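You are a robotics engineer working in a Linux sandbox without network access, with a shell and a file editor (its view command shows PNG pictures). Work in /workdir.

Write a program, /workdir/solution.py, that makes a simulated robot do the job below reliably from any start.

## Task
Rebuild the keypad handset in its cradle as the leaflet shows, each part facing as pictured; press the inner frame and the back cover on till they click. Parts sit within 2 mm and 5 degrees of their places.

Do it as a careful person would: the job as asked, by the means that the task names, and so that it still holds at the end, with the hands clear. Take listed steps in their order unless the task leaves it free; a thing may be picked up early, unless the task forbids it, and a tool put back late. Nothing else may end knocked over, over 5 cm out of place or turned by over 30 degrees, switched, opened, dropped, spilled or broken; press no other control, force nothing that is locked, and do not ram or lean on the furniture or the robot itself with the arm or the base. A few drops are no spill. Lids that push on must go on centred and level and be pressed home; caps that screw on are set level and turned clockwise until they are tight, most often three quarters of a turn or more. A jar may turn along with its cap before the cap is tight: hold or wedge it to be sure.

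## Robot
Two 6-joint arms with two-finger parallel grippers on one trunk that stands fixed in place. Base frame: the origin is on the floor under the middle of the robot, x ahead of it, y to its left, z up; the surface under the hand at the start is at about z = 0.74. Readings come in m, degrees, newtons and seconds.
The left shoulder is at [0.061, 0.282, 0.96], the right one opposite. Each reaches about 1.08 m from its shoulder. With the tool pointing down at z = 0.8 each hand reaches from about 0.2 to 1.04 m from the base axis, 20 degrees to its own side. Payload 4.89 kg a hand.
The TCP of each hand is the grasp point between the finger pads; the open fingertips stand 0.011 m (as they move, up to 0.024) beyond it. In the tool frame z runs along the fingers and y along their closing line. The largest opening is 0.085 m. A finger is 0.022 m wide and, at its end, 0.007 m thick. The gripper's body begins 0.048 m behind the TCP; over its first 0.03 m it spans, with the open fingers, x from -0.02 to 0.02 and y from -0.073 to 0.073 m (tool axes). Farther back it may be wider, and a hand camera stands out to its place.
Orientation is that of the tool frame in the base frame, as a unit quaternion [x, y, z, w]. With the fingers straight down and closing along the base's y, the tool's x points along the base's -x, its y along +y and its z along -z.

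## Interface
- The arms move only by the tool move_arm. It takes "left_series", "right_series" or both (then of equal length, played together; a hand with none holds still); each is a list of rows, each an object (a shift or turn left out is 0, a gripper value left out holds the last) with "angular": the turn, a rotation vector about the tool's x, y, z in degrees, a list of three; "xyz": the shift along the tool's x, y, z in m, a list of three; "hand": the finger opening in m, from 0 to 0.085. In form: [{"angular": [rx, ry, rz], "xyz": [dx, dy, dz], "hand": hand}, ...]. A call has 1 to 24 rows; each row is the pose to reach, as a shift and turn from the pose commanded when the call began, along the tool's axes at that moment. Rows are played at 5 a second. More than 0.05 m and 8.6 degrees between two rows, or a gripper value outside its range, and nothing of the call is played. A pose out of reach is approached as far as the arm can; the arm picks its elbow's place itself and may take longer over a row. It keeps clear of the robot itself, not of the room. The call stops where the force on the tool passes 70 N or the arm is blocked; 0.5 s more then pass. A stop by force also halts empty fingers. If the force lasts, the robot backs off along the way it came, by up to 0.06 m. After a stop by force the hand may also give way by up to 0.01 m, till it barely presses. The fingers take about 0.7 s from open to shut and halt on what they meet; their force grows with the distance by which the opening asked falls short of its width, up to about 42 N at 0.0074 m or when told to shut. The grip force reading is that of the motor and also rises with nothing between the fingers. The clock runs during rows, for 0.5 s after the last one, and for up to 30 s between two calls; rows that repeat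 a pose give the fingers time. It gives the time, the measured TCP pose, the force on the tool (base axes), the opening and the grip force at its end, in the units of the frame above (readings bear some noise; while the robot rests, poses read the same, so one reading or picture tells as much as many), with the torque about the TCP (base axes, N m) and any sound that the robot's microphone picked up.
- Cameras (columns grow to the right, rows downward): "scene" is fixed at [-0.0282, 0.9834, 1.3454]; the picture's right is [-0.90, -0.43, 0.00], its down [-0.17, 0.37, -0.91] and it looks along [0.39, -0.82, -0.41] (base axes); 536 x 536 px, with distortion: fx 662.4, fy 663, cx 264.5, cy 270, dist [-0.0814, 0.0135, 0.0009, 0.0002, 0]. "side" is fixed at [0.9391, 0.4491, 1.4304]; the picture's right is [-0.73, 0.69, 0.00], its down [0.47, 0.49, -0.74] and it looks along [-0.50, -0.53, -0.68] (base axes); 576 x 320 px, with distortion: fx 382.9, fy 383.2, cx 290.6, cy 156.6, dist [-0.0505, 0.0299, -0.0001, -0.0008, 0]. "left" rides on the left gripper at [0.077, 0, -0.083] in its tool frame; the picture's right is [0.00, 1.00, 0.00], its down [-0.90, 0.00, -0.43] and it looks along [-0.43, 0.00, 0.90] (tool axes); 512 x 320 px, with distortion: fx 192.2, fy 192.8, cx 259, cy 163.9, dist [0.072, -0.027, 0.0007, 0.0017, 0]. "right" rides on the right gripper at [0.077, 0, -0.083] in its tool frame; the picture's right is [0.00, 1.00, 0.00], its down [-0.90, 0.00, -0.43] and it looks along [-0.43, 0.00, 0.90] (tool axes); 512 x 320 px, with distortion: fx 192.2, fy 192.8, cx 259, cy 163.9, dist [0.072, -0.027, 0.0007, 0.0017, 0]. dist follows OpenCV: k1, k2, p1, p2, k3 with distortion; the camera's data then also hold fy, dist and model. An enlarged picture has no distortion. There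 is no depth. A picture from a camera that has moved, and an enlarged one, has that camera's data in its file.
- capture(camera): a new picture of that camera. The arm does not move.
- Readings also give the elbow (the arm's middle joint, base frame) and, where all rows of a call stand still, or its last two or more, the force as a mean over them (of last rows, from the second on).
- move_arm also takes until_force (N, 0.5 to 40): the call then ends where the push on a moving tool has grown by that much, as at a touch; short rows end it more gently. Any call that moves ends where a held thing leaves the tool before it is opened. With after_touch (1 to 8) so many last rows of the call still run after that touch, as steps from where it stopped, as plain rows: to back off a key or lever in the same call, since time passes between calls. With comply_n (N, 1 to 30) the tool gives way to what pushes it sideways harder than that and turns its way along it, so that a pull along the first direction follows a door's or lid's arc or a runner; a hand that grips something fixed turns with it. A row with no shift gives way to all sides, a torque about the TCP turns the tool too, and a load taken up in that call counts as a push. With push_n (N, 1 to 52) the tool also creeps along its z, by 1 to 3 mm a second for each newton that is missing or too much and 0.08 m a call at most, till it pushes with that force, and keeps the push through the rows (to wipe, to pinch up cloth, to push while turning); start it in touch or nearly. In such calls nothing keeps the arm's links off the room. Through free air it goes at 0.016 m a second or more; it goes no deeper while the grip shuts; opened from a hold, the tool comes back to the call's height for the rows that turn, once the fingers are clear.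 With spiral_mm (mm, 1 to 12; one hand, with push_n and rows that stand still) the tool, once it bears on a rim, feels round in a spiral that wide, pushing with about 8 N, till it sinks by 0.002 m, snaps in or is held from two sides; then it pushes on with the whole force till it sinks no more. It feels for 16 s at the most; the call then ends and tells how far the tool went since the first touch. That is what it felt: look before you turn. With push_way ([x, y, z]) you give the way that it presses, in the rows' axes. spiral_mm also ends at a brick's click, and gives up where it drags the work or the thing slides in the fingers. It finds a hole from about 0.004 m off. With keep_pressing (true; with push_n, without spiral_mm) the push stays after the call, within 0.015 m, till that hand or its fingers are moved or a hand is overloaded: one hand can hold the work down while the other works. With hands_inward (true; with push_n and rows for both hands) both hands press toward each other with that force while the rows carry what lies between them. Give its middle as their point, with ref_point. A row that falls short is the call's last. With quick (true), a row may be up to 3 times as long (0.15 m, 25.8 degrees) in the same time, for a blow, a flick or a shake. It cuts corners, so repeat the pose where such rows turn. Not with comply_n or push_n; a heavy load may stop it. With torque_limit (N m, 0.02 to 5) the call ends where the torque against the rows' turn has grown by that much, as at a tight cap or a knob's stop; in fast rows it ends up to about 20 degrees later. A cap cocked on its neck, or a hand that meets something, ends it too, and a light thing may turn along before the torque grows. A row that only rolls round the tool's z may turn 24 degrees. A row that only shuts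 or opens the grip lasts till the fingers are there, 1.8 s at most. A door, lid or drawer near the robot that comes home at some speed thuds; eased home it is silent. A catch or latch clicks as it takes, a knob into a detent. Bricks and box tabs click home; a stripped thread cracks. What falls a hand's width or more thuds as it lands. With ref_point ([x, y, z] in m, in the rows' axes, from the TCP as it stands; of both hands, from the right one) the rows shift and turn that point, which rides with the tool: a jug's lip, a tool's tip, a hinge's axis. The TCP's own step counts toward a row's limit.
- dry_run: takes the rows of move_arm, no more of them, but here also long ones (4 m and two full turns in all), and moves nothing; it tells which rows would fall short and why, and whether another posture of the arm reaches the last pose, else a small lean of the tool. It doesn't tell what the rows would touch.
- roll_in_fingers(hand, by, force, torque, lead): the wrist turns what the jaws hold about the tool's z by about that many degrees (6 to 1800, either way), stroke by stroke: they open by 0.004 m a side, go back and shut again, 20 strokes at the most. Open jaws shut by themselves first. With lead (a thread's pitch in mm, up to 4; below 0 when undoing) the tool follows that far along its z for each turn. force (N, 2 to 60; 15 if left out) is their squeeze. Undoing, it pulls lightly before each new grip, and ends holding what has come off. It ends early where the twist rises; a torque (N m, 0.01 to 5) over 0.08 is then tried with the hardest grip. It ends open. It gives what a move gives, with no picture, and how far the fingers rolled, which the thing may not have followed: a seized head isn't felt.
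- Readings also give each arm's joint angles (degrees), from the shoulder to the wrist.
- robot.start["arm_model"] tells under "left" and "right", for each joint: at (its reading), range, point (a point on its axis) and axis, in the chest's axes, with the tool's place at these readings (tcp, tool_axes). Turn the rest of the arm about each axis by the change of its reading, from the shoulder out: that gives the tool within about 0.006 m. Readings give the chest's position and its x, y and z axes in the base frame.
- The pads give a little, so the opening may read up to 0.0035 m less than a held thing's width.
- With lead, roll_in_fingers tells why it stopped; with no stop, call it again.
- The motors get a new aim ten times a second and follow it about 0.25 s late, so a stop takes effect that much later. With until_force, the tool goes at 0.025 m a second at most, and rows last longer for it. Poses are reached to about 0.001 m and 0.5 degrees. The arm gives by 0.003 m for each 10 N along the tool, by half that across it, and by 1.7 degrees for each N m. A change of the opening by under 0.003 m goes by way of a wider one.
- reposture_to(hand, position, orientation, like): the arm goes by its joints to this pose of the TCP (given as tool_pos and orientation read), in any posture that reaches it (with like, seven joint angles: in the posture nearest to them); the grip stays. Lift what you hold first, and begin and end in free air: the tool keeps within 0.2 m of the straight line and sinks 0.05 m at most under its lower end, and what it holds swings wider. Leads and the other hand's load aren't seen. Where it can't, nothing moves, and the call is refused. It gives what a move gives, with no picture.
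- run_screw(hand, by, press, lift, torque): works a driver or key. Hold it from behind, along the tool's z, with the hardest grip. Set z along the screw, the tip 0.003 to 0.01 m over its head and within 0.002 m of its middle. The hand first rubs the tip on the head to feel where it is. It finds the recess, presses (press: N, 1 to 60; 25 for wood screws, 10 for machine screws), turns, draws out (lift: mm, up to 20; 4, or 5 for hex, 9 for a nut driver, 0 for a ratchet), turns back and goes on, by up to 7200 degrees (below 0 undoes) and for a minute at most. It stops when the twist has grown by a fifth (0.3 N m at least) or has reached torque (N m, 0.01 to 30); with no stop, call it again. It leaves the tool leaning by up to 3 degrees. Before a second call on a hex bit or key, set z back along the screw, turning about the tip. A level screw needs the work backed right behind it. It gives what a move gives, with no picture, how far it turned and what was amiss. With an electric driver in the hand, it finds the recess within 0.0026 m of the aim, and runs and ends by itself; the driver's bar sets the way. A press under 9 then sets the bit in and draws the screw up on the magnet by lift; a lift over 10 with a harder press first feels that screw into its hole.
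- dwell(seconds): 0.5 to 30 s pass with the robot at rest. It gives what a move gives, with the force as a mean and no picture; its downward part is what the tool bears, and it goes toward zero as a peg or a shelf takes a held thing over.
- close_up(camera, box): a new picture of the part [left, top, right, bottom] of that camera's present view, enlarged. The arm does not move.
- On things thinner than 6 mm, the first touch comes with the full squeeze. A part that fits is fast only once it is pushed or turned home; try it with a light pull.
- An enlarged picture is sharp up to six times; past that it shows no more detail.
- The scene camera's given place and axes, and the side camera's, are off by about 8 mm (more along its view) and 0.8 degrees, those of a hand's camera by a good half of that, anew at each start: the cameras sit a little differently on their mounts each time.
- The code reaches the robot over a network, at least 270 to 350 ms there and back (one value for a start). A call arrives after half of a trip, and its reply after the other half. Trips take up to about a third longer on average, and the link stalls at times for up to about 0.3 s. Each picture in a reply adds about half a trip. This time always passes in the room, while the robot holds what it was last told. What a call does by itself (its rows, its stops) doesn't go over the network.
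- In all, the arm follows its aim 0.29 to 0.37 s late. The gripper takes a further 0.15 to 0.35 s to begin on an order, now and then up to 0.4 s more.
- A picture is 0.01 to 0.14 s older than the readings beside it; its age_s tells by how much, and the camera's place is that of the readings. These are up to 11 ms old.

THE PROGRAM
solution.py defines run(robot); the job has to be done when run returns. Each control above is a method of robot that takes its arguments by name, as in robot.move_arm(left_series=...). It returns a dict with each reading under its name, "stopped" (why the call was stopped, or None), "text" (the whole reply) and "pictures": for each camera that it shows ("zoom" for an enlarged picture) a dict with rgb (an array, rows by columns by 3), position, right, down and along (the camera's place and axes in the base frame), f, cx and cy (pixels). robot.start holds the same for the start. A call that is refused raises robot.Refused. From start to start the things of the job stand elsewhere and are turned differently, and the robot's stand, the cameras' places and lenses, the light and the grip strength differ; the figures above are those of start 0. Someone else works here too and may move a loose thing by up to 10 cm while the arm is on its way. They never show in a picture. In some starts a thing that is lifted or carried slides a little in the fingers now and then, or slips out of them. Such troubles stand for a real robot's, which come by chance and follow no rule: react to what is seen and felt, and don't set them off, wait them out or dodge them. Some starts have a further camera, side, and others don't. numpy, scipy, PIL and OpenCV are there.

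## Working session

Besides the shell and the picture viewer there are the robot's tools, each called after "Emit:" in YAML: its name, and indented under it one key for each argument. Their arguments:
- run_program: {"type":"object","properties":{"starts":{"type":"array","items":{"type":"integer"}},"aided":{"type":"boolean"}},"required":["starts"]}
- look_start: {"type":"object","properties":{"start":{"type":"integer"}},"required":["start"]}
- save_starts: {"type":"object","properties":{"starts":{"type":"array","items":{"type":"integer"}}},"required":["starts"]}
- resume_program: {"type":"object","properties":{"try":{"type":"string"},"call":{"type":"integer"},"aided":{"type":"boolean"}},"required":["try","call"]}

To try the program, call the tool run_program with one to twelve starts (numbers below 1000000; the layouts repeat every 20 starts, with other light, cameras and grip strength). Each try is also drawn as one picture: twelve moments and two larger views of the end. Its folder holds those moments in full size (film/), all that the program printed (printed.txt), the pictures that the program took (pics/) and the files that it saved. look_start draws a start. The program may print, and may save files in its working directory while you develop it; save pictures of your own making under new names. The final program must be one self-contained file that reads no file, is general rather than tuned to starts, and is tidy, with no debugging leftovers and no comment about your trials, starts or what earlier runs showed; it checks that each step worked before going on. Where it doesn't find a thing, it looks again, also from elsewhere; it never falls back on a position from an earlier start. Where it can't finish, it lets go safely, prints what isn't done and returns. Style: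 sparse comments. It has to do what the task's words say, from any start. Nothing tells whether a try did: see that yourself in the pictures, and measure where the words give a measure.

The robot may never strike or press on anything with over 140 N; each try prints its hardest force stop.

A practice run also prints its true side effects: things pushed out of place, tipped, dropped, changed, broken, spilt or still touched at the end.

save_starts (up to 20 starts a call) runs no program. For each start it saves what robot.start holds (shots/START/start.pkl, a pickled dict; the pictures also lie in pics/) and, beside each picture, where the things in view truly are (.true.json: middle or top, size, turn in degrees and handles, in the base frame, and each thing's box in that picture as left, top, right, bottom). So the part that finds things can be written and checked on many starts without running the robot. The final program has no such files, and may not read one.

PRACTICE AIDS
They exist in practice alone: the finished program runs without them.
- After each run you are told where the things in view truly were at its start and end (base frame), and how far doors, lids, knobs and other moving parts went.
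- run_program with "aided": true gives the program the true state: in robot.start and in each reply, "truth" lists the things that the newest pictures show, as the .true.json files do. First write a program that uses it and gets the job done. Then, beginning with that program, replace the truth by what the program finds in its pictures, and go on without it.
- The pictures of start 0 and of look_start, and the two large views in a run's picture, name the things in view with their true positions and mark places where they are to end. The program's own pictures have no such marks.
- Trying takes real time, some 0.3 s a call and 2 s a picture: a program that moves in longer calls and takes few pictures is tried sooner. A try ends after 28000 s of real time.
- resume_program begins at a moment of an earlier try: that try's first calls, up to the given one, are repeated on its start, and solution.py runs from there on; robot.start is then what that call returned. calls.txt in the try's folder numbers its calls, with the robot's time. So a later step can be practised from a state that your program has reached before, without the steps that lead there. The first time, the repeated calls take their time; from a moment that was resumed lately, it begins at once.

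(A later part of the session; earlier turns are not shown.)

Emit:
run_program:
  starts: [8,9,11,12,3,4,0,13,15,16,17,18]
  aided: true

```text
start 8: the program crashed; ended at 206 s after 128 calls; force stops 0; side effects: none; picture: runs/018_start8/film.png
truly, at the start (base frame, m): white keypad middle [0.463, 0.145, 0.756], turned -90.0 degrees; silver display middle [0.563, 0.145, 0.756], turned -90.0 degrees; small black earpiece middle [0.588, 0.215, 0.756], turned -90.0 degrees; green main board middle [0.513, 0.295, 0.756], turned -90.0 degrees; square phone camera middle [0.513, 0.215, 0.758], turned -90.0 degrees; round vibration motor middle [0.438, 0.215, 0.757], turned -90.0 degrees; gold loudspeaker middle [0.593, -0.12, 0.757], turned -90.0 degrees; orange sim card middle [0.528, -0.12, 0.755], turned -90.0 degrees; yellow battery middle [0.443, -0.12, 0.758], turned -90.0 degrees; grey inner frame middle [0.513, -0.045, 0.759], turned -90.0 degrees; blue back cover middle [0.471, -0.262, 0.755], turned 38.0 degrees; blue front shell middle [0.513, 0.05, 0.767], turned -90.0 degrees; keypad phone leaflet middle [0.784, 0.011, 0.873], turned -90.0 degrees; aluminium cradle middle [0.513, 0.05, 0.757], turned -90.0 degrees; green work board middle [0.513, 0.05, 0.747], turned -90.0 degrees
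truly, at the end (base frame, m): white keypad middle [0.463, 0.145, 0.756], turned -90.0 degrees; silver display middle [0.563, 0.145, 0.756], turned -90.0 degrees; small black earpiece middle [0.589, 0.215, 0.756], turned -90.0 degrees; green main board middle [0.513, 0.295, 0.756], turned -90.0 degrees; square phone camera middle [0.513, 0.215, 0.758], turned -90.0 degrees; round vibration motor middle [0.438, 0.215, 0.757], turned -90.0 degrees; gold loudspeaker middle [0.593, -0.12, 0.757], turned -90.0 degrees; orange sim card middle [0.528, -0.12, 0.755], turned -90.0 degrees; yellow battery middle [0.443, -0.12, 0.758], turned -90.0 degrees; grey inner frame middle [0.513, -0.045, 0.759], turned -90.0 degrees; blue back cover middle [0.471, -0.262, 0.755], turned 38.0 degrees; blue front shell middle [0.513, 0.05, 0.767], turned -90.0 degrees; aluminium cradle middle [0.513, 0.05, 0.757], turned -90.0 degrees; green work board middle [0.513, 0.05, 0.747], turned -90.0 degrees; keypad phone leaflet middle [0.784, 0.011, 0.873], turned -90.0 degrees
Traceback (most recent call last):
  File "solution.py", line 921, in run
    _run(_Spy(robot))
    ~~~~^^^^^^^^^^^^^
  File "solution.py", line 840, in run
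    load = job.pick(step, place, first)
  File "solution.py", line 733, in pick
    hold = self.hold(step, place)
  File "solution.py", line 727, in hold
    return min(holds, key=lambda h: max(abs(self.arm.wrist(p * h)) for p in (place, self.seat(step))))
  File "solution.py", line 727, in <lambda>
    return min(holds, key=lambda h: max(abs(self.arm.wrist(p * h)) for p in (place, self.seat(step))))
                                                                                    ~~~~~~~~~^^^^^^
  File "solution.py", line 692, in seat
    return self.places[step.carrier] * step.seat
           ~~~~~~~~~~~^^^^^^^^^^^^^^
KeyError: <<run_path>.Part object at 0x7f1013f7e2c0>

start 9: the program crashed; ended at 229 s after 145 calls; force stops 0; side effects: none; picture: runs/018_start9/film.png
truly, at the start (base frame, m): white keypad middle [0.463, 0.095, 0.756], turned -90.0 degrees; silver display middle [0.563, 0.095, 0.756], turned -90.0 degrees; small black earpiece middle [0.588, 0.165, 0.756], turned -90.0 degrees; green main board middle [0.513, 0.245, 0.756], turned -90.0 degrees; square phone camera middle [0.513, 0.165, 0.758], turned -90.0 degrees; round vibration motor middle [0.438, 0.165, 0.757], turned -90.0 degrees; gold loudspeaker middle [0.593, -0.17, 0.757], turned -90.0 degrees; orange sim card middle [0.528, -0.17, 0.755], turned -90.0 degrees; yellow battery middle [0.443, -0.17, 0.758], turned -90.0 degrees; grey inner frame middle [0.513, -0.095, 0.759], turned -90.0 degrees; blue back cover middle [0.479, -0.284, 0.755], turned -14.0 degrees; blue front shell middle [0.513, 0.0, 0.767], turned -90.0 degrees; aluminium cradle middle [0.513, 0.0, 0.757], turned -90.0 degrees; green work board middle [0.513, 0.0, 0.747], turned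 -90.0 degrees; keypad phone leaflet middle [0.809, 0.004, 0.873], turned -87.0 degrees
truly, at the end (base frame, m): white keypad middle [0.462, 0.095, 0.756], turned -90.0 degrees; silver display middle [0.562, 0.094, 0.756], turned -90.0 degrees; small black earpiece middle [0.588, 0.165, 0.756], turned -90.0 degrees; green main board middle [0.512, 0.245, 0.756], turned -90.0 degrees; square phone camera middle [0.513, 0.165, 0.758], turned -90.0 degrees; round vibration motor middle [0.438, 0.165, 0.757], turned -90.0 degrees; gold loudspeaker middle [0.593, -0.17, 0.757], turned -90.0 degrees; orange sim card middle [0.528, -0.17, 0.755], turned -90.0 degrees; yellow battery middle [0.443, -0.17, 0.758], turned -90.0 degrees; grey inner frame middle [0.513, -0.095, 0.759], turned -90.0 degrees; blue back cover middle [0.479, -0.284, 0.755], turned -14.0 degrees; blue front shell middle [0.513, 0.0, 0.767], turned -90.0 degrees; aluminium cradle middle [0.513, 0.0, 0.757], turned -90.0 degrees; green work board middle [0.513, 0.0, 0.747], turned -90.0 degrees; keypad phone leaflet middle [0.809, 0.004, 0.873], turned -87.0 degrees
Traceback (most recent call last):
  File "solution.py", line 921, in run
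    _run(_Spy(robot))
    ~~~~^^^^^^^^^^^^^
  File "solution.py", line 840, in run
    load = job.pick(step, place, first)
  File "solution.py", line 733, in pick
    hold = self.hold(step, place)
  File "solution.py", line 727, in hold
    return min(holds, key=lambda h: max(abs(self.arm.wrist(p * h)) for p in (place, self.seat(step))))
  File "solution.py", line 727, in <lambda>
    return min(holds, key=lambda h: max(abs(self.arm.wrist(p * h)) for p in (place, self.seat(step))))
                                                                                    ~~~~~~~~~^^^^^^
  File "solution.py", line 692, in seat
    return self.places[step.carrier] * step.seat
           ~~~~~~~~~~~^^^^^^^^^^^^^^
KeyError: <<run_path>.Part object at 0x7f37a2b7e2c0>

start 11: the program crashed; ended at 245 s after 149 calls; force stops 0; side effects: none; picture: runs/018_start11/film.png
truly, at the start (base frame, m): white keypad middle [0.363, 0.095, 0.756], turned -90.0 degrees; silver display middle [0.463, 0.095, 0.756], turned -90.0 degrees; small black earpiece middle [0.488, 0.165, 0.756], turned -90.0 degrees; green main board middle [0.413, 0.245, 0.756], turned -90.0 degrees; square phone camera middle [0.413, 0.165, 0.758], turned -90.0 degrees; round vibration motor middle [0.338, 0.165, 0.757], turned -90.0 degrees; gold loudspeaker middle [0.493, -0.17, 0.757], turned -90.0 degrees; orange sim card middle [0.428, -0.17, 0.755], turned -90.0 degrees; yellow battery middle [0.343, -0.17, 0.758], turned -90.0 degrees; grey inner frame middle [0.413, -0.095, 0.759], turned -90.0 degrees; blue back cover middle [0.507, -0.272, 0.755], turned 146.0 degrees; keypad phone leaflet middle [0.703, 0.046, 0.873], turned -93.0 degrees
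truly, at the end (base frame, m): white keypad middle [0.363, 0.095, 0.756], turned -90.0 degrees; silver display middle [0.462, 0.095, 0.756], turned -90.0 degrees; small black earpiece middle [0.488, 0.166, 0.756], turned -90.0 degrees; green main board middle [0.413, 0.245, 0.756], turned -90.0 degrees; square phone camera middle [0.413, 0.165, 0.758], turned -90.0 degrees; round vibration motor middle [0.338, 0.165, 0.757], turned -90.0 degrees; gold loudspeaker middle [0.493, -0.17, 0.757], turned -90.0 degrees; orange sim card middle [0.428, -0.17, 0.755], turned -90.0 degrees; yellow battery middle [0.343, -0.17, 0.758], turned -90.0 degrees; grey inner frame middle [0.413, -0.095, 0.759], turned -90.0 degrees; blue back cover middle [0.507, -0.272, 0.755], turned 146.0 degrees; blue front shell middle [0.413, 0.0, 0.767], turned -90.0 degrees; aluminium cradle middle [0.413, 0.0, 0.757], turned -90.0 degrees; green work board middle [0.413, 0.0, 0.747], turned -90.0 degrees; keypad phone leaflet middle [0.703, 0.046, 0.873], turned -93.0 degrees
Traceback (most recent call last):
  File "solution.py", line 921, in run
    _run(_Spy(robot))
    ~~~~^^^^^^^^^^^^^
  File "solution.py", line 840, in run
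    load = job.pick(step, place, first)
  File "solution.py", line 733, in pick
    hold = self.hold(step, place)
  File "solution.py", line 727, in hold
    return min(holds, key=lambda h: max(abs(self.arm.wrist(p * h)) for p in (place, self.seat(step))))
  File "solution.py", line 727, in <lambda>
    return min(holds, key=lambda h: max(abs(self.arm.wrist(p * h)) for p in (place, self.seat(step))))
                                                                                    ~~~~~~~~~^^^^^^
  File "solution.py", line 692, in seat
    return self.places[step.carrier] * step.seat
           ~~~~~~~~~~~^^^^^^^^^^^^^^
KeyError: <<run_path>.Part object at 0x7f96cf3862c0>

start 12: the program crashed; ended at 231 s after 147 calls; force stops 0; side effects: none; picture: runs/018_start12/film.png
truly, at the start (base frame, m): white keypad middle [0.363, 0.145, 0.756], turned -90.0 degrees; silver display middle [0.463, 0.145, 0.756], turned -90.0 degrees; small black earpiece middle [0.488, 0.215, 0.756], turned -90.0 degrees; green main board middle [0.413, 0.295, 0.756], turned -90.0 degrees; square phone camera middle [0.413, 0.215, 0.758], turned -90.0 degrees; round vibration motor middle [0.338, 0.215, 0.757], turned -90.0 degrees; gold loudspeaker middle [0.493, -0.12, 0.757], turned -90.0 degrees; orange sim card middle [0.428, -0.12, 0.755], turned -90.0 degrees; yellow battery middle [0.343, -0.12, 0.758], turned -90.0 degrees; grey inner frame middle [0.413, -0.045, 0.759], turned -90.0 degrees; blue back cover middle [0.401, -0.283, 0.753], turned 53.0 degrees; keypad phone leaflet middle [0.7, 0.051, 0.873], turned -87.0 degrees; blue front shell middle [0.413, 0.05, 0.767], turned -90.0 degrees; aluminium cradle middle [0.413, 0.05, 0.757],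 turned -90.0 degrees; green work board middle [0.413, 0.05, 0.747], turned -90.0 degrees
truly, at the end (base frame, m): white keypad middle [0.362, 0.145, 0.756], turned -90.0 degrees; silver display middle [0.464, 0.145, 0.756], turned -90.0 degrees; small black earpiece middle [0.488, 0.215, 0.756], turned -90.0 degrees; green main board middle [0.413, 0.295, 0.756], turned -90.0 degrees; square phone camera middle [0.413, 0.215, 0.758], turned -90.0 degrees; round vibration motor middle [0.338, 0.215, 0.757], turned -90.0 degrees; gold loudspeaker middle [0.493, -0.12, 0.757], turned -90.0 degrees; orange sim card middle [0.428, -0.12, 0.755], turned -90.0 degrees; yellow battery middle [0.343, -0.12, 0.758], turned -90.0 degrees; grey inner frame middle [0.413, -0.045, 0.759], turned -90.0 degrees; blue back cover middle [0.401, -0.283, 0.753], turned 53.0 degrees; blue front shell middle [0.413, 0.05, 0.767], turned -90.0 degrees; aluminium cradle middle [0.413, 0.05, 0.757], turned -90.0 degrees; green work board middle [0.413, 0.05, 0.747], turned -90.0 degrees; keypad phone leaflet middle [0.7, 0.051, 0.873], turned -87.0 degrees
Traceback (most recent call last):
  File "solution.py", line 921, in run
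    _run(_Spy(robot))
    ~~~~^^^^^^^^^^^^^
  File "solution.py", line 840, in run
    load = job.pick(step, place, first)
  File "solution.py", line 733, in pick
    hold = self.hold(step, place)
  File "solution.py", line 727, in hold
    return min(holds, key=lambda h: max(abs(self.arm.wrist(p * h)) for p in (place, self.seat(step))))
  File "solution.py", line 727, in <lambda>
    return min(holds, key=lambda h: max(abs(self.arm.wrist(p * h)) for p in (place, self.seat(step))))
                                                                                    ~~~~~~~~~^^^^^^
  File "solution.py", line 692, in seat
    return self.places[step.carrier] * step.seat
           ~~~~~~~~~~~^^^^^^^^^^^^^^
KeyError: <<run_path>.Part object at 0x7f901d5da2c0>

start 3: the program crashed; ended at 242 s after 147 calls; force stops 0; side effects: none; picture: runs/018_start3/film.png
truly, at the start (base frame, m): white keypad middle [0.363, 0.145, 0.756], turned -90.0 degrees; silver display middle [0.463, 0.145, 0.756], turned -90.0 degrees; small black earpiece middle [0.488, 0.215, 0.756], turned -90.0 degrees; green main board middle [0.413, 0.295, 0.756], turned -90.0 degrees; square phone camera middle [0.413, 0.215, 0.758], turned -90.0 degrees; round vibration motor middle [0.338, 0.215, 0.757], turned -90.0 degrees; gold loudspeaker middle [0.493, -0.12, 0.757], turned -90.0 degrees; orange sim card middle [0.428, -0.12, 0.755], turned -90.0 degrees; yellow battery middle [0.343, -0.12, 0.758], turned -90.0 degrees; grey inner frame middle [0.413, -0.045, 0.759], turned -90.0 degrees; blue back cover middle [0.431, -0.182, 0.755], turned 84.0 degrees; keypad phone leaflet middle [0.713, 0.087, 0.873], turned -79.0 degrees; yellow spares carton middle [0.917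, -0.422, 0.815], turned -86.0 degrees; white spares carton middle [0.92, -0.415, 0.785], turned -93.0 degrees; teal spares carton middle [0.918, -0.42, 0.755], turned -88.0 degrees
truly, at the end (base frame, m): white keypad middle [0.363, 0.145, 0.756], turned -90.0 degrees; silver display middle [0.463, 0.144, 0.756], turned -90.0 degrees; small black earpiece middle [0.488, 0.215, 0.756], turned -90.0 degrees; green main board middle [0.413, 0.295, 0.756], turned -90.0 degrees; square phone camera middle [0.413, 0.215, 0.758], turned -90.0 degrees; round vibration motor middle [0.338, 0.215, 0.757], turned -90.0 degrees; gold loudspeaker middle [0.493, -0.12, 0.757], turned -90.0 degrees; orange sim card middle [0.428, -0.12, 0.755], turned -90.0 degrees; yellow battery middle [0.343, -0.12, 0.758], turned -90.0 degrees; grey inner frame middle [0.413, -0.045, 0.759], turned -90.0 degrees; blue back cover middle [0.431, -0.182, 0.755], turned 84.0 degrees; blue front shell middle [0.413, 0.05, 0.767], turned -90.0 degrees; aluminium cradle middle [0.413, 0.05, 0.757], turned -90.0 degrees; green work board middle [0.413, 0.05, 0.747], turned -90.0 degrees; keypad phone leaflet middle [0.713, 0.087, 0.873], turned -79.0 degrees
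Traceback (most recent call last):
  File "solution.py", line 921, in run
    _run(_Spy(robot))
    ~~~~^^^^^^^^^^^^^
  File "solution.py", line 840, in run
    load = job.pick(step, place, first)
  File "solution.py", line 733, in pick
    hold = self.hold(step, place)
  File "solution.py", line 727, in hold
    return min(holds, key=lambda h: max(abs(self.arm.wrist(p * h)) for p in (place, self.seat(step))))
  File "solution.py", line 727, in <lambda>
    return min(holds, key=lambda h: max(abs(self.arm.wrist(p * h)) for p in (place, self.seat(step))))
                                                                                    ~~~~~~~~~^^^^^^
  File "solution.py", line 692, in seat
    return self.places[step.carrier] * step.seat
           ~~~~~~~~~~~^^^^^^^^^^^^^^
KeyError: <<run_path>.Part object at 0x7f33463622c0>

start 4: the program crashed; ended at 250 s after 152 calls; force stops 0; side effects: none; picture: runs/018_start4/film.png
truly, at the start (base frame, m): white keypad middle [0.413, 0.145, 0.756], turned -90.0 degrees; silver display middle [0.513, 0.145, 0.756], turned -90.0 degrees; small black earpiece middle [0.538, 0.215, 0.756], turned -90.0 degrees; green main board middle [0.463, 0.295, 0.756], turned -90.0 degrees; square phone camera middle [0.463, 0.215, 0.758], turned -90.0 degrees; round vibration motor middle [0.388, 0.215, 0.757], turned -90.0 degrees; gold loudspeaker middle [0.543, -0.12, 0.757], turned -90.0 degrees; orange sim card middle [0.478, -0.12, 0.755], turned -90.0 degrees; yellow battery middle [0.393, -0.12, 0.758], turned -90.0 degrees; grey inner frame middle [0.463, -0.045, 0.759], turned -90.0 degrees; blue back cover middle [0.51, -0.283, 0.753], turned 69.0 degrees; keypad phone leaflet middle [0.733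, 0.128, 0.873], turned -88.0 degrees; blue front shell middle [0.463, 0.05, 0.767], turned -90.0 degrees; aluminium cradle middle [0.463, 0.05, 0.757], turned -90.0 degrees; green work board middle [0.463, 0.05, 0.747], turned -90.0 degrees; yellow spares carton middle [0.967, -0.422, 0.815], turned -86.0 degrees
truly, at the end (base frame, m): white keypad middle [0.413, 0.145, 0.756], turned -90.0 degrees; silver display middle [0.512, 0.145, 0.756], turned -90.0 degrees; small black earpiece middle [0.538, 0.216, 0.756], turned -90.0 degrees; green main board middle [0.463, 0.296, 0.756], turned -90.0 degrees; square phone camera middle [0.463, 0.215, 0.758], turned -90.0 degrees; round vibration motor middle [0.388, 0.215, 0.757], turned -90.0 degrees; gold loudspeaker middle [0.543, -0.12, 0.757], turned -90.0 degrees; orange sim card middle [0.478, -0.12, 0.755], turned -90.0 degrees; yellow battery middle [0.393, -0.12, 0.758], turned -90.0 degrees; grey inner frame middle [0.463, -0.045, 0.759], turned -90.0 degrees; blue back cover middle [0.51, -0.283, 0.753], turned 69.0 degrees; blue front shell middle [0.463, 0.05, 0.767], turned -90.0 degrees; aluminium cradle middle [0.463, 0.05, 0.757], turned -90.0 degrees; green work board middle [0.463, 0.05, 0.747], turned -90.0 degrees; keypad phone leaflet middle [0.733, 0.128, 0.873], turned -88.0 degrees
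Traceback (most recent call last):
  File "solution.py", line 921, in run
    _run(_Spy(robot))
    ~~~~^^^^^^^^^^^^^
  File "solution.py", line 840, in run
    load = job.pick(step, place, first)
  File "solution.py", line 733, in pick
    hold = self.hold(step, place)
  File "solution.py", line 727, in hold
    return min(holds, key=lambda h: max(abs(self.arm.wrist(p * h)) for p in (place, self.seat(step))))
  File "solution.py", line 727, in <lambda>
    return min(holds, key=lambda h: max(abs(self.arm.wrist(p * h)) for p in (place, self.seat(step))))
                                                                                    ~~~~~~~~~^^^^^^
  File "solution.py", line 692, in seat
    return self.places[step.carrier] * step.seat
           ~~~~~~~~~~~^^^^^^^^^^^^^^
KeyError: <<run_path>.Part object at 0x7f77e2f7e2c0>

start 0: the program crashed; ended at 233 s after 148 calls; force stops 0; side effects: none; picture: runs/018_start0/film.png
truly, at the start (base frame, m): white keypad middle [0.463, 0.145, 0.756], turned -90.0 degrees; silver display middle [0.563, 0.145, 0.756], turned -90.0 degrees; small black earpiece middle [0.588, 0.215, 0.756], turned -90.0 degrees; green main board middle [0.513, 0.295, 0.756], turned -90.0 degrees; square phone camera middle [0.513, 0.215, 0.758], turned -90.0 degrees; round vibration motor middle [0.438, 0.215, 0.757], turned -90.0 degrees; gold loudspeaker middle [0.593, -0.12, 0.757], turned -90.0 degrees; orange sim card middle [0.528, -0.12, 0.755], turned -90.0 degrees; yellow battery middle [0.443, -0.12, 0.758], turned -90.0 degrees; grey inner frame middle [0.513, -0.045, 0.759], turned -90.0 degrees; blue back cover middle [0.537, -0.291, 0.753], turned -26.0 degrees; blue front shell middle [0.513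, 0.05, 0.767], turned -90.0 degrees; aluminium cradle middle [0.513, 0.05, 0.757], turned -90.0 degrees; green work board middle [0.513, 0.05, 0.747], turned -90.0 degrees; keypad phone leaflet middle [0.803, -0.01, 0.873], turned -85.0 degrees
truly, at the end (base frame, m): white keypad middle [0.462, 0.146, 0.756], turned -90.0 degrees; silver display middle [0.563, 0.145, 0.756], turned -90.0 degrees; small black earpiece middle [0.588, 0.216, 0.756], turned -90.0 degrees; green main board middle [0.512, 0.296, 0.756], turned -90.0 degrees; square phone camera middle [0.513, 0.215, 0.758], turned -90.0 degrees; round vibration motor middle [0.438, 0.215, 0.757], turned -90.0 degrees; gold loudspeaker middle [0.593, -0.12, 0.757], turned -90.0 degrees; orange sim card middle [0.528, -0.12, 0.755], turned -90.0 degrees; yellow battery middle [0.443, -0.12, 0.758], turned -90.0 degrees; grey inner frame middle [0.513, -0.045, 0.759], turned -90.0 degrees; blue back cover middle [0.537, -0.291, 0.753], turned -26.0 degrees; blue front shell middle [0.513, 0.05, 0.767], turned -90.0 degrees; aluminium cradle middle [0.513, 0.05, 0.757], turned -90.0 degrees; green work board middle [0.513, 0.05, 0.747], turned -90.0 degrees; keypad phone leaflet middle [0.803, -0.01, 0.873], turned -85.0 degrees
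Traceback (most recent call last):
  File "solution.py", line 921, in run
    _run(_Spy(robot))
    ~~~~^^^^^^^^^^^^^
  File "solution.py", line 840, in run
    load = job.pick(step, place, first)
  File "solution.py", line 733, in pick
    hold = self.hold(step, place)
  File "solution.py", line 727, in hold
    return min(holds, key=lambda h: max(abs(self.arm.wrist(p * h)) for p in (place, self.seat(step))))
  File "solution.py", line 727, in <lambda>
    return min(holds, key=lambda h: max(abs(self.arm.wrist(p * h)) for p in (place, self.seat(step))))
                                                                                    ~~~~~~~~~^^^^^^
  File "solution.py", line 692, in seat
    return self.places[step.carrier] * step.seat
           ~~~~~~~~~~~^^^^^^^^^^^^^^
KeyError: <<run_path>.Part object at 0x7facefd8e2c0>

start 13: the program crashed; ended at 236 s after 147 calls; force stops 0; side effects: none; picture: runs/018_start13/film.png
truly, at the start (base frame, m): white keypad middle [0.363, 0.145, 0.756], turned -90.0 degrees; silver display middle [0.463, 0.145, 0.756], turned -90.0 degrees; small black earpiece middle [0.488, 0.215, 0.756], turned -90.0 degrees; green main board middle [0.413, 0.295, 0.756], turned -90.0 degrees; square phone camera middle [0.413, 0.215, 0.758], turned -90.0 degrees; round vibration motor middle [0.338, 0.215, 0.757], turned -90.0 degrees; gold loudspeaker middle [0.493, -0.12, 0.757], turned -90.0 degrees; orange sim card middle [0.428, -0.12, 0.755], turned -90.0 degrees; yellow battery middle [0.343, -0.12, 0.758], turned -90.0 degrees; grey inner frame middle [0.413, -0.045, 0.759], turned -90.0 degrees; blue back cover middle [0.393, -0.265, 0.755], turned -161.0 degrees; keypad phone leaflet middle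 [0.707, 0.07, 0.873], turned -82.0 degrees; blue front shell middle [0.413, 0.05, 0.767], turned -90.0 degrees; aluminium cradle middle [0.413, 0.05, 0.757], turned -90.0 degrees; green work board middle [0.413, 0.05, 0.747], turned -90.0 degrees
truly, at the end (base frame, m): white keypad middle [0.363, 0.145, 0.756], turned -90.0 degrees; silver display middle [0.462, 0.145, 0.756], turned -89.0 degrees; small black earpiece middle [0.488, 0.216, 0.756], turned -90.0 degrees; green main board middle [0.413, 0.295, 0.756], turned -90.0 degrees; square phone camera middle [0.413, 0.215, 0.758], turned -90.0 degrees; round vibration motor middle [0.338, 0.215, 0.757], turned -90.0 degrees; gold loudspeaker middle [0.493, -0.12, 0.757], turned -90.0 degrees; orange sim card middle [0.428, -0.12, 0.755], turned -90.0 degrees; yellow battery middle [0.343, -0.12, 0.758], turned -90.0 degrees; grey inner frame middle [0.413, -0.045, 0.759], turned -90.0 degrees; blue back cover middle [0.393, -0.265, 0.755], turned -161.0 degrees; blue front shell middle [0.413, 0.05, 0.767], turned -90.0 degrees; aluminium cradle middle [0.413, 0.05, 0.757], turned -90.0 degrees; green work board middle [0.413, 0.05, 0.747], turned -90.0 degrees; keypad phone leaflet middle [0.707, 0.07, 0.873], turned -82.0 degrees
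Traceback (most recent call last):
  File "solution.py", line 921, in run
    _run(_Spy(robot))
    ~~~~^^^^^^^^^^^^^
  File "solution.py", line 840, in run
    load = job.pick(step, place, first)
  File "solution.py", line 733, in pick
    hold = self.hold(step, place)
  File "solution.py", line 727, in hold
    return min(holds, key=lambda h: max(abs(self.arm.wrist(p * h)) for p in (place, self.seat(step))))
  File "solution.py", line 727, in <lambda>
    return min(holds, key=lambda h: max(abs(self.arm.wrist(p * h)) for p in (place, self.seat(step))))
                                                                                    ~~~~~~~~~^^^^^^
  File "solution.py", line 692, in seat
    return self.places[step.carrier] * step.seat
           ~~~~~~~~~~~^^^^^^^^^^^^^^
KeyError: <<run_path>.Part object at 0x7f02f332a2c0>

start 15: the program crashed; ended at 227 s after 143 calls; force stops 0; side effects: none; picture: runs/018_start15/film.png
truly, at the start (base frame, m): white keypad middle [0.363, 0.145, 0.756], turned -90.0 degrees; silver display middle [0.463, 0.145, 0.756], turned -90.0 degrees; small black earpiece middle [0.488, 0.215, 0.756], turned -90.0 degrees; green main board middle [0.413, 0.295, 0.756], turned -90.0 degrees; square phone camera middle [0.413, 0.215, 0.758], turned -90.0 degrees; round vibration motor middle [0.338, 0.215, 0.757], turned -90.0 degrees; gold loudspeaker middle [0.493, -0.12, 0.757], turned -90.0 degrees; orange sim card middle [0.428, -0.12, 0.755], turned -90.0 degrees; yellow battery middle [0.343, -0.12, 0.758], turned -90.0 degrees; grey inner frame middle [0.413, -0.045, 0.759], turned -90.0 degrees; blue back cover middle [0.375, -0.228, 0.755], turned 91.0 degrees; keypad phone leaflet middle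 [0.711, 0.059, 0.873], turned -86.0 degrees; yellow spares carton middle [0.917, -0.422, 0.815], turned -86.0 degrees; white spares carton middle [0.92, -0.415, 0.785], turned -93.0 degrees; blue front shell middle [0.413, 0.05, 0.767], turned -90.0 degrees; aluminium cradle middle [0.413, 0.05, 0.757], turned -90.0 degrees
truly, at the end (base frame, m): white keypad middle [0.363, 0.145, 0.756], turned -90.0 degrees; silver display middle [0.463, 0.145, 0.756], turned -90.0 degrees; small black earpiece middle [0.488, 0.215, 0.756], turned -90.0 degrees; green main board middle [0.411, 0.295, 0.756], turned -90.0 degrees; square phone camera middle [0.413, 0.215, 0.758], turned -90.0 degrees; round vibration motor middle [0.338, 0.215, 0.757], turned -90.0 degrees; gold loudspeaker middle [0.493, -0.12, 0.757], turned -90.0 degrees; orange sim card middle [0.428, -0.12, 0.755], turned -90.0 degrees; yellow battery middle [0.343, -0.12, 0.758], turned -90.0 degrees; grey inner frame middle [0.413, -0.045, 0.759], turned -90.0 degrees; blue back cover middle [0.375, -0.228, 0.755], turned 91.0 degrees; blue front shell middle [0.413, 0.05, 0.767], turned -90.0 degrees; aluminium cradle middle [0.413, 0.05, 0.757], turned -90.0 degrees; green work board middle [0.413, 0.05, 0.747], turned -90.0 degrees; keypad phone leaflet middle [0.711, 0.059, 0.873], turned -86.0 degrees
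Traceback (most recent call last):
  File "solution.py", line 921, in run
    _run(_Spy(robot))
    ~~~~^^^^^^^^^^^^^
  File "solution.py", line 840, in run
    load = job.pick(step, place, first)
  File "solution.py", line 733, in pick
    hold = self.hold(step, place)
  File "solution.py", line 727, in hold
    return min(holds, key=lambda h: max(abs(self.arm.wrist(p * h)) for p in (place, self.seat(step))))
  File "solution.py", line 727, in <lambda>
    return min(holds, key=lambda h: max(abs(self.arm.wrist(p * h)) for p in (place, self.seat(step))))
                                                                                    ~~~~~~~~~^^^^^^
  File "solution.py", line 692, in seat
    return self.places[step.carrier] * step.seat
           ~~~~~~~~~~~^^^^^^^^^^^^^^
KeyError: <<run_path>.Part object at 0x7fc00a52e2c0>

start 16: the program crashed; ended at 247 s after 148 calls; force stops 0; side effects: none; picture: runs/018_start16/film.png
truly, at the start (base frame, m): white keypad middle [0.363, 0.145, 0.756], turned -90.0 degrees; silver display middle [0.463, 0.145, 0.756], turned -90.0 degrees; small black earpiece middle [0.488, 0.215, 0.756], turned -90.0 degrees; green main board middle [0.413, 0.295, 0.756], turned -90.0 degrees; square phone camera middle [0.413, 0.215, 0.758], turned -90.0 degrees; round vibration motor middle [0.338, 0.215, 0.757], turned -90.0 degrees; gold loudspeaker middle [0.493, -0.12, 0.757], turned -90.0 degrees; orange sim card middle [0.428, -0.12, 0.755], turned -90.0 degrees; yellow battery middle [0.343, -0.12, 0.758], turned -90.0 degrees; grey inner frame middle [0.413, -0.045, 0.759], turned -90.0 degrees; blue back cover middle [0.453, -0.221, 0.755], turned -83.0 degrees; blue front shell middle [0.413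, 0.05, 0.767], turned -90.0 degrees; keypad phone leaflet middle [0.677, 0.012, 0.873], turned -92.0 degrees; aluminium cradle middle [0.413, 0.05, 0.757], turned -90.0 degrees; green work board middle [0.413, 0.05, 0.747], turned -90.0 degrees
truly, at the end (base frame, m): white keypad middle [0.363, 0.145, 0.756], turned -90.0 degrees; silver display middle [0.463, 0.145, 0.756], turned -90.0 degrees; small black earpiece middle [0.488, 0.215, 0.756], turned -90.0 degrees; green main board middle [0.413, 0.295, 0.756], turned -90.0 degrees; square phone camera middle [0.413, 0.215, 0.758], turned -90.0 degrees; round vibration motor middle [0.338, 0.215, 0.757], turned -90.0 degrees; gold loudspeaker middle [0.493, -0.12, 0.757], turned -90.0 degrees; orange sim card middle [0.428, -0.12, 0.755], turned -90.0 degrees; yellow battery middle [0.343, -0.12, 0.758], turned -90.0 degrees; grey inner frame middle [0.413, -0.045, 0.759], turned -90.0 degrees; blue back cover middle [0.453, -0.221, 0.755], turned -83.0 degrees; blue front shell middle [0.413, 0.05, 0.767], turned -90.0 degrees; aluminium cradle middle [0.413, 0.05, 0.757], turned -90.0 degrees; green work board middle [0.413, 0.05, 0.747], turned -90.0 degrees; keypad phone leaflet middle [0.677, 0.012, 0.873], turned -92.0 degrees
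Traceback (most recent call last):
  File "solution.py", line 921, in run
    _run(_Spy(robot))
    ~~~~^^^^^^^^^^^^^
  File "solution.py", line 840, in run
    load = job.pick(step, place, first)
  File "solution.py", line 733, in pick
    hold = self.hold(step, place)
  File "solution.py", line 727, in hold
    return min(holds, key=lambda h: max(abs(self.arm.wrist(p * h)) for p in (place, self.seat(step))))
  File "solution.py", line 727, in <lambda>
    return min(holds, key=lambda h: max(abs(self.arm.wrist(p * h)) for p in (place, self.seat(step))))
                                                                                    ~~~~~~~~~^^^^^^
  File "solution.py", line 692, in seat
    return self.places[step.carrier] * step.seat
           ~~~~~~~~~~~^^^^^^^^^^^^^^
KeyError: <<run_path>.Part object at 0x7fc7cd3d62c0>

start 17: the program crashed; ended at 241 s after 149 calls; force stops 0; side effects: none; picture: runs/018_start17/film.png
truly, at the start (base frame, m): white keypad middle [0.413, 0.145, 0.756], turned -90.0 degrees; silver display middle [0.513, 0.145, 0.756], turned -90.0 degrees; small black earpiece middle [0.538, 0.215, 0.756], turned -90.0 degrees; green main board middle [0.463, 0.295, 0.756], turned -90.0 degrees; square phone camera middle [0.463, 0.215, 0.758], turned -90.0 degrees; round vibration motor middle [0.388, 0.215, 0.757], turned -90.0 degrees; gold loudspeaker middle [0.543, -0.12, 0.757], turned -90.0 degrees; orange sim card middle [0.478, -0.12, 0.755], turned -90.0 degrees; yellow battery middle [0.393, -0.12, 0.758], turned -90.0 degrees; grey inner frame middle [0.463, -0.045, 0.759], turned -90.0 degrees; blue back cover middle [0.42, -0.242, 0.755], turned -53.0 degrees; keypad phone leaflet middle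 [0.739, -0.026, 0.873], turned -94.0 degrees; blue front shell middle [0.463, 0.05, 0.767], turned -90.0 degrees; aluminium cradle middle [0.463, 0.05, 0.757], turned -90.0 degrees; green work board middle [0.463, 0.05, 0.747], turned -90.0 degrees
truly, at the end (base frame, m): white keypad middle [0.413, 0.145, 0.756], turned -90.0 degrees; silver display middle [0.512, 0.145, 0.756], turned -91.0 degrees; small black earpiece middle [0.538, 0.217, 0.756], turned -90.0 degrees; green main board middle [0.463, 0.295, 0.756], turned -90.0 degrees; square phone camera middle [0.463, 0.215, 0.758], turned -90.0 degrees; round vibration motor middle [0.388, 0.215, 0.757], turned -90.0 degrees; gold loudspeaker middle [0.543, -0.12, 0.757], turned -90.0 degrees; orange sim card middle [0.478, -0.12, 0.755], turned -90.0 degrees; yellow battery middle [0.393, -0.12, 0.758], turned -90.0 degrees; grey inner frame middle [0.463, -0.045, 0.759], turned -90.0 degrees; blue back cover middle [0.42, -0.242, 0.755], turned -52.0 degrees; blue front shell middle [0.463, 0.05, 0.767], turned -90.0 degrees; aluminium cradle middle [0.463, 0.05, 0.757], turned -90.0 degrees; green work board middle [0.463, 0.05, 0.747], turned -90.0 degrees; keypad phone leaflet middle [0.739, -0.026, 0.873], turned -94.0 degrees
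Traceback (most recent call last):
  File "solution.py", line 921, in run
    _run(_Spy(robot))
    ~~~~^^^^^^^^^^^^^
  File "solution.py", line 840, in run
    load = job.pick(step, place, first)
  File "solution.py", line 733, in pick
    hold = self.hold(step, place)
  File "solution.py", line 727, in hold
    return min(holds, key=lambda h: max(abs(self.arm.wrist(p * h)) for p in (place, self.seat(step))))
  File "solution.py", line 727, in <lambda>
    return min(holds, key=lambda h: max(abs(self.arm.wrist(p * h)) for p in (place, self.seat(step))))
                                                                                    ~~~~~~~~~^^^^^^
  File "solution.py", line 692, in seat
    return self.places[step.carrier] * step.seat
           ~~~~~~~~~~~^^^^^^^^^^^^^^
KeyError: <<run_path>.Part object at 0x7fabb9b862c0>

start 18: the program crashed; ended at 234 s after 148 calls; force stops 0; side effects: none; picture: runs/018_start18/film.png
truly, at the start (base frame, m): white keypad middle [0.413, 0.145, 0.756], turned -90.0 degrees; silver display middle [0.513, 0.145, 0.756], turned -90.0 degrees; small black earpiece middle [0.538, 0.215, 0.756], turned -90.0 degrees; green main board middle [0.463, 0.295, 0.756], turned -90.0 degrees; square phone camera middle [0.463, 0.215, 0.758], turned -90.0 degrees; round vibration motor middle [0.388, 0.215, 0.757], turned -90.0 degrees; gold loudspeaker middle [0.543, -0.12, 0.757], turned -90.0 degrees; orange sim card middle [0.478, -0.12, 0.755], turned -90.0 degrees; yellow battery middle [0.393, -0.12, 0.758], turned -90.0 degrees; grey inner frame middle [0.463, -0.045, 0.759], turned -90.0 degrees; blue back cover middle [0.394, -0.23, 0.755], turned -5.0 degrees; keypad phone leaflet middle [0.769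, 0.013, 0.873], turned -80.0 degrees; blue front shell middle [0.463, 0.05, 0.767], turned -90.0 degrees; aluminium cradle middle [0.463, 0.05, 0.757], turned -90.0 degrees; green work board middle [0.463, 0.05, 0.747], turned -90.0 degrees
truly, at the end (base frame, m): white keypad middle [0.413, 0.145, 0.756], turned -90.0 degrees; silver display middle [0.513, 0.145, 0.756], turned -90.0 degrees; small black earpiece middle [0.538, 0.216, 0.756], turned -90.0 degrees; green main board middle [0.463, 0.295, 0.756], turned -90.0 degrees; square phone camera middle [0.463, 0.215, 0.758], turned -90.0 degrees; round vibration motor middle [0.388, 0.215, 0.757], turned -90.0 degrees; gold loudspeaker middle [0.543, -0.12, 0.757], turned -90.0 degrees; orange sim card middle [0.478, -0.12, 0.755], turned -90.0 degrees; yellow battery middle [0.393, -0.12, 0.758], turned -90.0 degrees; grey inner frame middle [0.463, -0.045, 0.759], turned -90.0 degrees; blue back cover middle [0.394, -0.23, 0.755], turned -5.0 degrees; blue front shell middle [0.463, 0.05, 0.767], turned -90.0 degrees; aluminium cradle middle [0.463, 0.05, 0.757], turned -90.0 degrees; green work board middle [0.463, 0.05, 0.747], turned -90.0 degrees; keypad phone leaflet middle [0.769, 0.013, 0.873], turned -80.0 degrees
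Traceback (most recent call last):
  File "solution.py", line 921, in run
    _run(_Spy(robot))
    ~~~~^^^^^^^^^^^^^
  File "solution.py", line 840, in run
    load = job.pick(step, place, first)
  File "solution.py", line 733, in pick
    hold = self.hold(step, place)
  File "solution.py", line 727, in hold
    return min(holds, key=lambda h: max(abs(self.arm.wrist(p * h)) for p in (place, self.seat(step))))
  File "solution.py", line 727, in <lambda>
    return min(holds, key=lambda h: max(abs(self.arm.wrist(p * h)) for p in (place, self.seat(step))))
                                                                                    ~~~~~~~~~^^^^^^
  File "solution.py", line 692, in seat
    return self.places[step.carrier] * step.seat
           ~~~~~~~~~~~^^^^^^^^^^^^^^
KeyError: <<run_path>.Part object at 0x7fc6a018e2c0>
```

```bash
cd /workdir; for d in runs/018_*; do echo "== $d"; grep -hE ">>|MISS|SLID|STOPPED|Traceback|met something|again|lean| end " $d/log.txt | cut -c1-150; done
```

```text
== runs/018_start0
[62 v21 111s]     CARRY display end <[-0.01  0.    0.  ] [-0.   -0.    0.01]> 35.90 9.70
[87 v30 145s]     CARRY keypad end <[ 0.    0.01 -0.  ] [-0.    0.    0.02]> 37.90 8.30
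[112 v39 180s]     CARRY main board end <[-0.01  0.    0.  ] [-0.   -0.   -0.01]> 43.70 8.30
[131 v44 208s] SLID <[ 0.01 -0.06  1.55] [-13.82   0.01   0.04]> 0.51
[133 v45 210s] SLID <[ 0.   -0.35 -0.65] [-0.94  0.    0.09]> 0.56
[135 v46 213s] SLID <[ 0.01 -0.08 -0.15] [-0.23  0.01  0.11]> 0.51
[137 v47 216s] SLID <[-0.01  0.07  0.14] [0.09 0.   0.06]> 0.60
[140 v48 220s]     CARRY earpiece end <[ 0.03 -0.77  1.06] [-14.89   0.05   0.27]> 8.20 33.20
[148 v50 233s] Traceback (most recent call last):
== runs/018_start11
[63 v21 117s]     CARRY display end <[ 0. -0.  0.] [-0.   -0.   -0.01]> 36.10 10.30
[90 v30 155s]     CARRY keypad end <[ 0.01 -0.   -0.  ] [ 0.  0. -0.]> 37.80 10.40
[115 v39 191s]     CARRY main board end <[-0.   -0.01 -0.  ] [-0.  0. -0.]> 44.10 9.60
[131 v44 217s] SLID <[ 0.02 -0.47 -0.58] [-0.46  0.01 -0.03]> 0.68
[135 v46 223s] SLID <[ 0.01 -0.09 -0.15] [-0.08  0.01  0.06]> 0.64
[140 v48 229s]     CARRY earpiece end <[ 0.02 -0.6  -0.72] [-0.54  0.01  0.04]> 8.20 21.30
[149 v50 244s] Traceback (most recent call last):
== runs/018_start12
[63 v21 112s]     CARRY display end <[-0.01  0.01  0.  ] [ 0.   -0.    0.09]> 36.20 7.90
[88 v30 146s] SLID <[ 0.01  0.03 -1.85] [0.24 0.2  0.11]> 1.00
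[88 v30 146s]     CARRY keypad end <[ 0.01  0.03 -1.85] [0.24 0.2  0.14]> 38.30 9.10
[113 v39 180s]     CARRY main board end <[-0.04  0.02  0.  ] [-0. -0.  0.]> 44.10 7.90
[139 v48 217s]     CARRY earpiece end <[-0.01 -0.    0.  ] [-0.   -0.    0.05]> 8.00 7.00
[147 v50 230s] Traceback (most recent call last):
== runs/018_start13
[63 v21 115s]     CARRY display end <[-0.    0.02  0.  ] [-0.    0.   -0.11]> 35.80 10.70
[88 v30 150s]     CARRY keypad end <[-0.  0. -0.] [ 0.    0.   -0.01]> 38.20 10.40
[114 v39 186s]     CARRY main board end <[-0.05 -0.03  0.  ] [ 0. -0. -0.]> 44.30 11.00
[139 v48 222s]     CARRY earpiece end <[ 0.02 -0.03  0.  ] [-0.   -0.   -0.02]> 7.80 29.50
[147 v50 235s] inspect lean <[339.39 214.68 750.46] [ 0.42 -0.69 -0.  ]> 1.00 0.91
[147 v50 235s] Traceback (most recent call last):
== runs/018_start15
[62 v21 111s] SLID <[-0.01 -0.01 -1.9 ] [-0.02  0.44 -0.02]> 0.91
[62 v21 111s]     CARRY display end <[ 0.02 -0.01 -1.9 ] [-0.02  0.44 -0.03]> 35.80 5.90
[88 v30 146s]     CARRY keypad end <[-0. -0. -0.] [ 0.    0.   -0.02]> 37.80 5.70
[110 v38 176s] SLID <[-0.2  -0.01 -2.22] [-0.22  0.12  0.04]> 1.00
[112 v38 181s]    >> (stopped in row 3 (left hand): the held thing left the tool; the commanded pose is now the measured one)
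[112 v38 181s] MISS main board it slipped out of the fingers
[135 v47 213s]     CARRY earpiece end <[ 0.   -0.02 -0.  ] [ 0.    0.   -0.08]> 8.10 18.00
[143 v49 226s] Traceback (most recent call last):
== runs/018_start16
[63 v21 118s]     CARRY display end <[-0.01 -0.01 -0.  ] [ 0.    0.   -0.05]> 36.10 8.60
[89 v30 156s]     CARRY keypad end <[ 0.  0. -0.] [ 0.    0.   -0.02]> 38.10 8.50
[115 v39 194s]     CARRY main board end <[-0. -0. -0.] [ 0.  0. -0.]> 44.00 8.40
[140 v48 232s]     CARRY earpiece end <[-0.03  0.09 -0.  ] [ 0.    0.   -0.01]> 8.00 18.10
[148 v50 246s] Traceback (most recent call last):
== runs/018_start17
[63 v21 114s]     CARRY display end <[-0.01  0.    0.  ] [-0.   -0.    0.01]> 36.00 6.90
[89 v30 152s]     CARRY keypad end <[-0.01  0.01 -0.  ] [ 0.    0.   -0.01]> 37.70 6.60
[115 v39 188s]     CARRY main board end <[-0.02  0.   -0.  ] [-0.    0.   -0.01]> 44.10 7.00
[132 v44 215s] SLID <[ 0.   -0.43 -0.51] [-0.46  0.01 -0.03]> 0.70
[141 v48 227s]     CARRY earpiece end <[ 0.   -0.43 -0.51] [-0.46  0.01 -0.01]> 8.00 18.80
[149 v50 240s] Traceback (most recent call last):
== runs/018_start18
[61 v21 110s]     CARRY display end <[-0.    0.01  0.  ] [-0.   -0.    0.03]> 35.90 5.80
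[87 v30 146s]     CARRY keypad end <[-0.  0. -0.] [-0.    0.    0.01]> 37.90 5.80
[114 v39 182s]     CARRY main board end <[-0.02  0.02  0.  ] [-0. -0.  0.]> 44.00 5.30
[131 v44 208s] SLID <[0.01 0.97 2.98] [-13.46   0.03  -0.03]> 0.48
[133 v45 210s] SLID <[-0.01 -0.63 -1.24] [-1.41  0.02  0.01]> 0.48
[135 v46 213s] SLID <[-0.   -0.14 -0.29] [-0.42  0.03  0.02]> 0.45
[137 v47 216s] SLID <[ 0.   -0.06 -0.13] [-0.2   0.02  0.02]> 0.49
[140 v48 220s] SLID <[-0.01  0.55 -1.66] [15.27  0.    0.03]> 0.99
[140 v48 220s]     CARRY earpiece end <[-0.01 -0.15 -0.19] [-0.21  0.11  0.01]> 8.40 15.70
[148 v50 234s] Traceback (most recent call last):
== runs/018_start3
[62 v21 115s]     CARRY display end <[-0.01  0.   -0.  ] [-0.  0.  0.]> 35.60 8.10
[87 v30 151s]     CARRY keypad end <[-0. -0. -0.] [-0.    0.    0.01]> 38.10 7.80
[113 v39 188s]     CARRY main board end <[0.03 0.   0.  ] [ 0. -0.  0.]> 44.40 7.50
[139 v48 227s]     CARRY earpiece end <[-0.01 -0.   -0.  ] [ 0.    0.   -0.03]> 8.10 22.60
[147 v50 241s] Traceback (most recent call last):
== runs/018_start4
[63 v21 118s]     CARRY display end <[-0.01 -0.    0.  ] [ 0.    0.   -0.08]> 36.00 9.60
[90 v30 157s]     CARRY keypad end <[-0.03  0.01  0.  ] [ 0.   -0.   -0.01]> 37.90 7.90
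[118 v39 197s]     CARRY main board end <[-0.02 -0.03  0.  ] [ 0.   -0.   -0.03]> 44.30 10.30
[135 v44 224s] SLID <[ 0.04 -0.24 -0.36] [-0.03 -0.   -0.02]> 0.74
[144 v48 236s]     CARRY earpiece end <[ 0.03 -0.23 -0.36] [-0.03 -0.    0.01]> 8.00 10.10
[152 v50 249s] Traceback (most recent call last):
== runs/018_start8
[62 v21 110s]     CARRY display end <[-0.   -0.01  0.  ] [ 0.   -0.   -0.05]> 36.00 7.40
[87 v30 144s]     CARRY keypad end <[-0.01  0.   -0.  ] [ 0.    0.   -0.01]> 38.10 6.20
[98 v33 160s] MISS main board it is no longer where it was seen
[111 v38 181s] SLID <[-0.02  0.06  0.08] [ 0.03  0.01 -0.03]> 0.61
[115 v40 186s] SLID <[-0.   -0.15 -0.19] [-0.03  0.01 -0.03]> 0.57
[120 v42 192s]     CARRY earpiece end <[-0.02 -0.08 -0.11] [-0.    0.03 -0.08]> 7.90 15.70
[128 v44 205s] Traceback (most recent call last):
== runs/018_start9
[62 v21 112s]     CARRY display end <[-0.01  0.01  0.  ] [-0.    0.    0.06]> 36.00 5.30
[87 v30 146s]     CARRY keypad end <[ 0.01  0.   -0.  ] [-0.  0.  0.]> 38.10 6.10
[112 v39 180s]     CARRY main board end <[-0.02  0.02  0.  ] [-0.  0. -0.]> 43.80 6.40
[132 v46 209s] SLID <[-0.    0.02  0.04] [-0.3   0.01 -0.05]> 0.69
[137 v48 215s]     CARRY earpiece end <[-0.    0.01  0.04] [-0.3   0.01 -0.01]> 7.90 7.40
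[145 v50 228s] Traceback (most recent call last):
```

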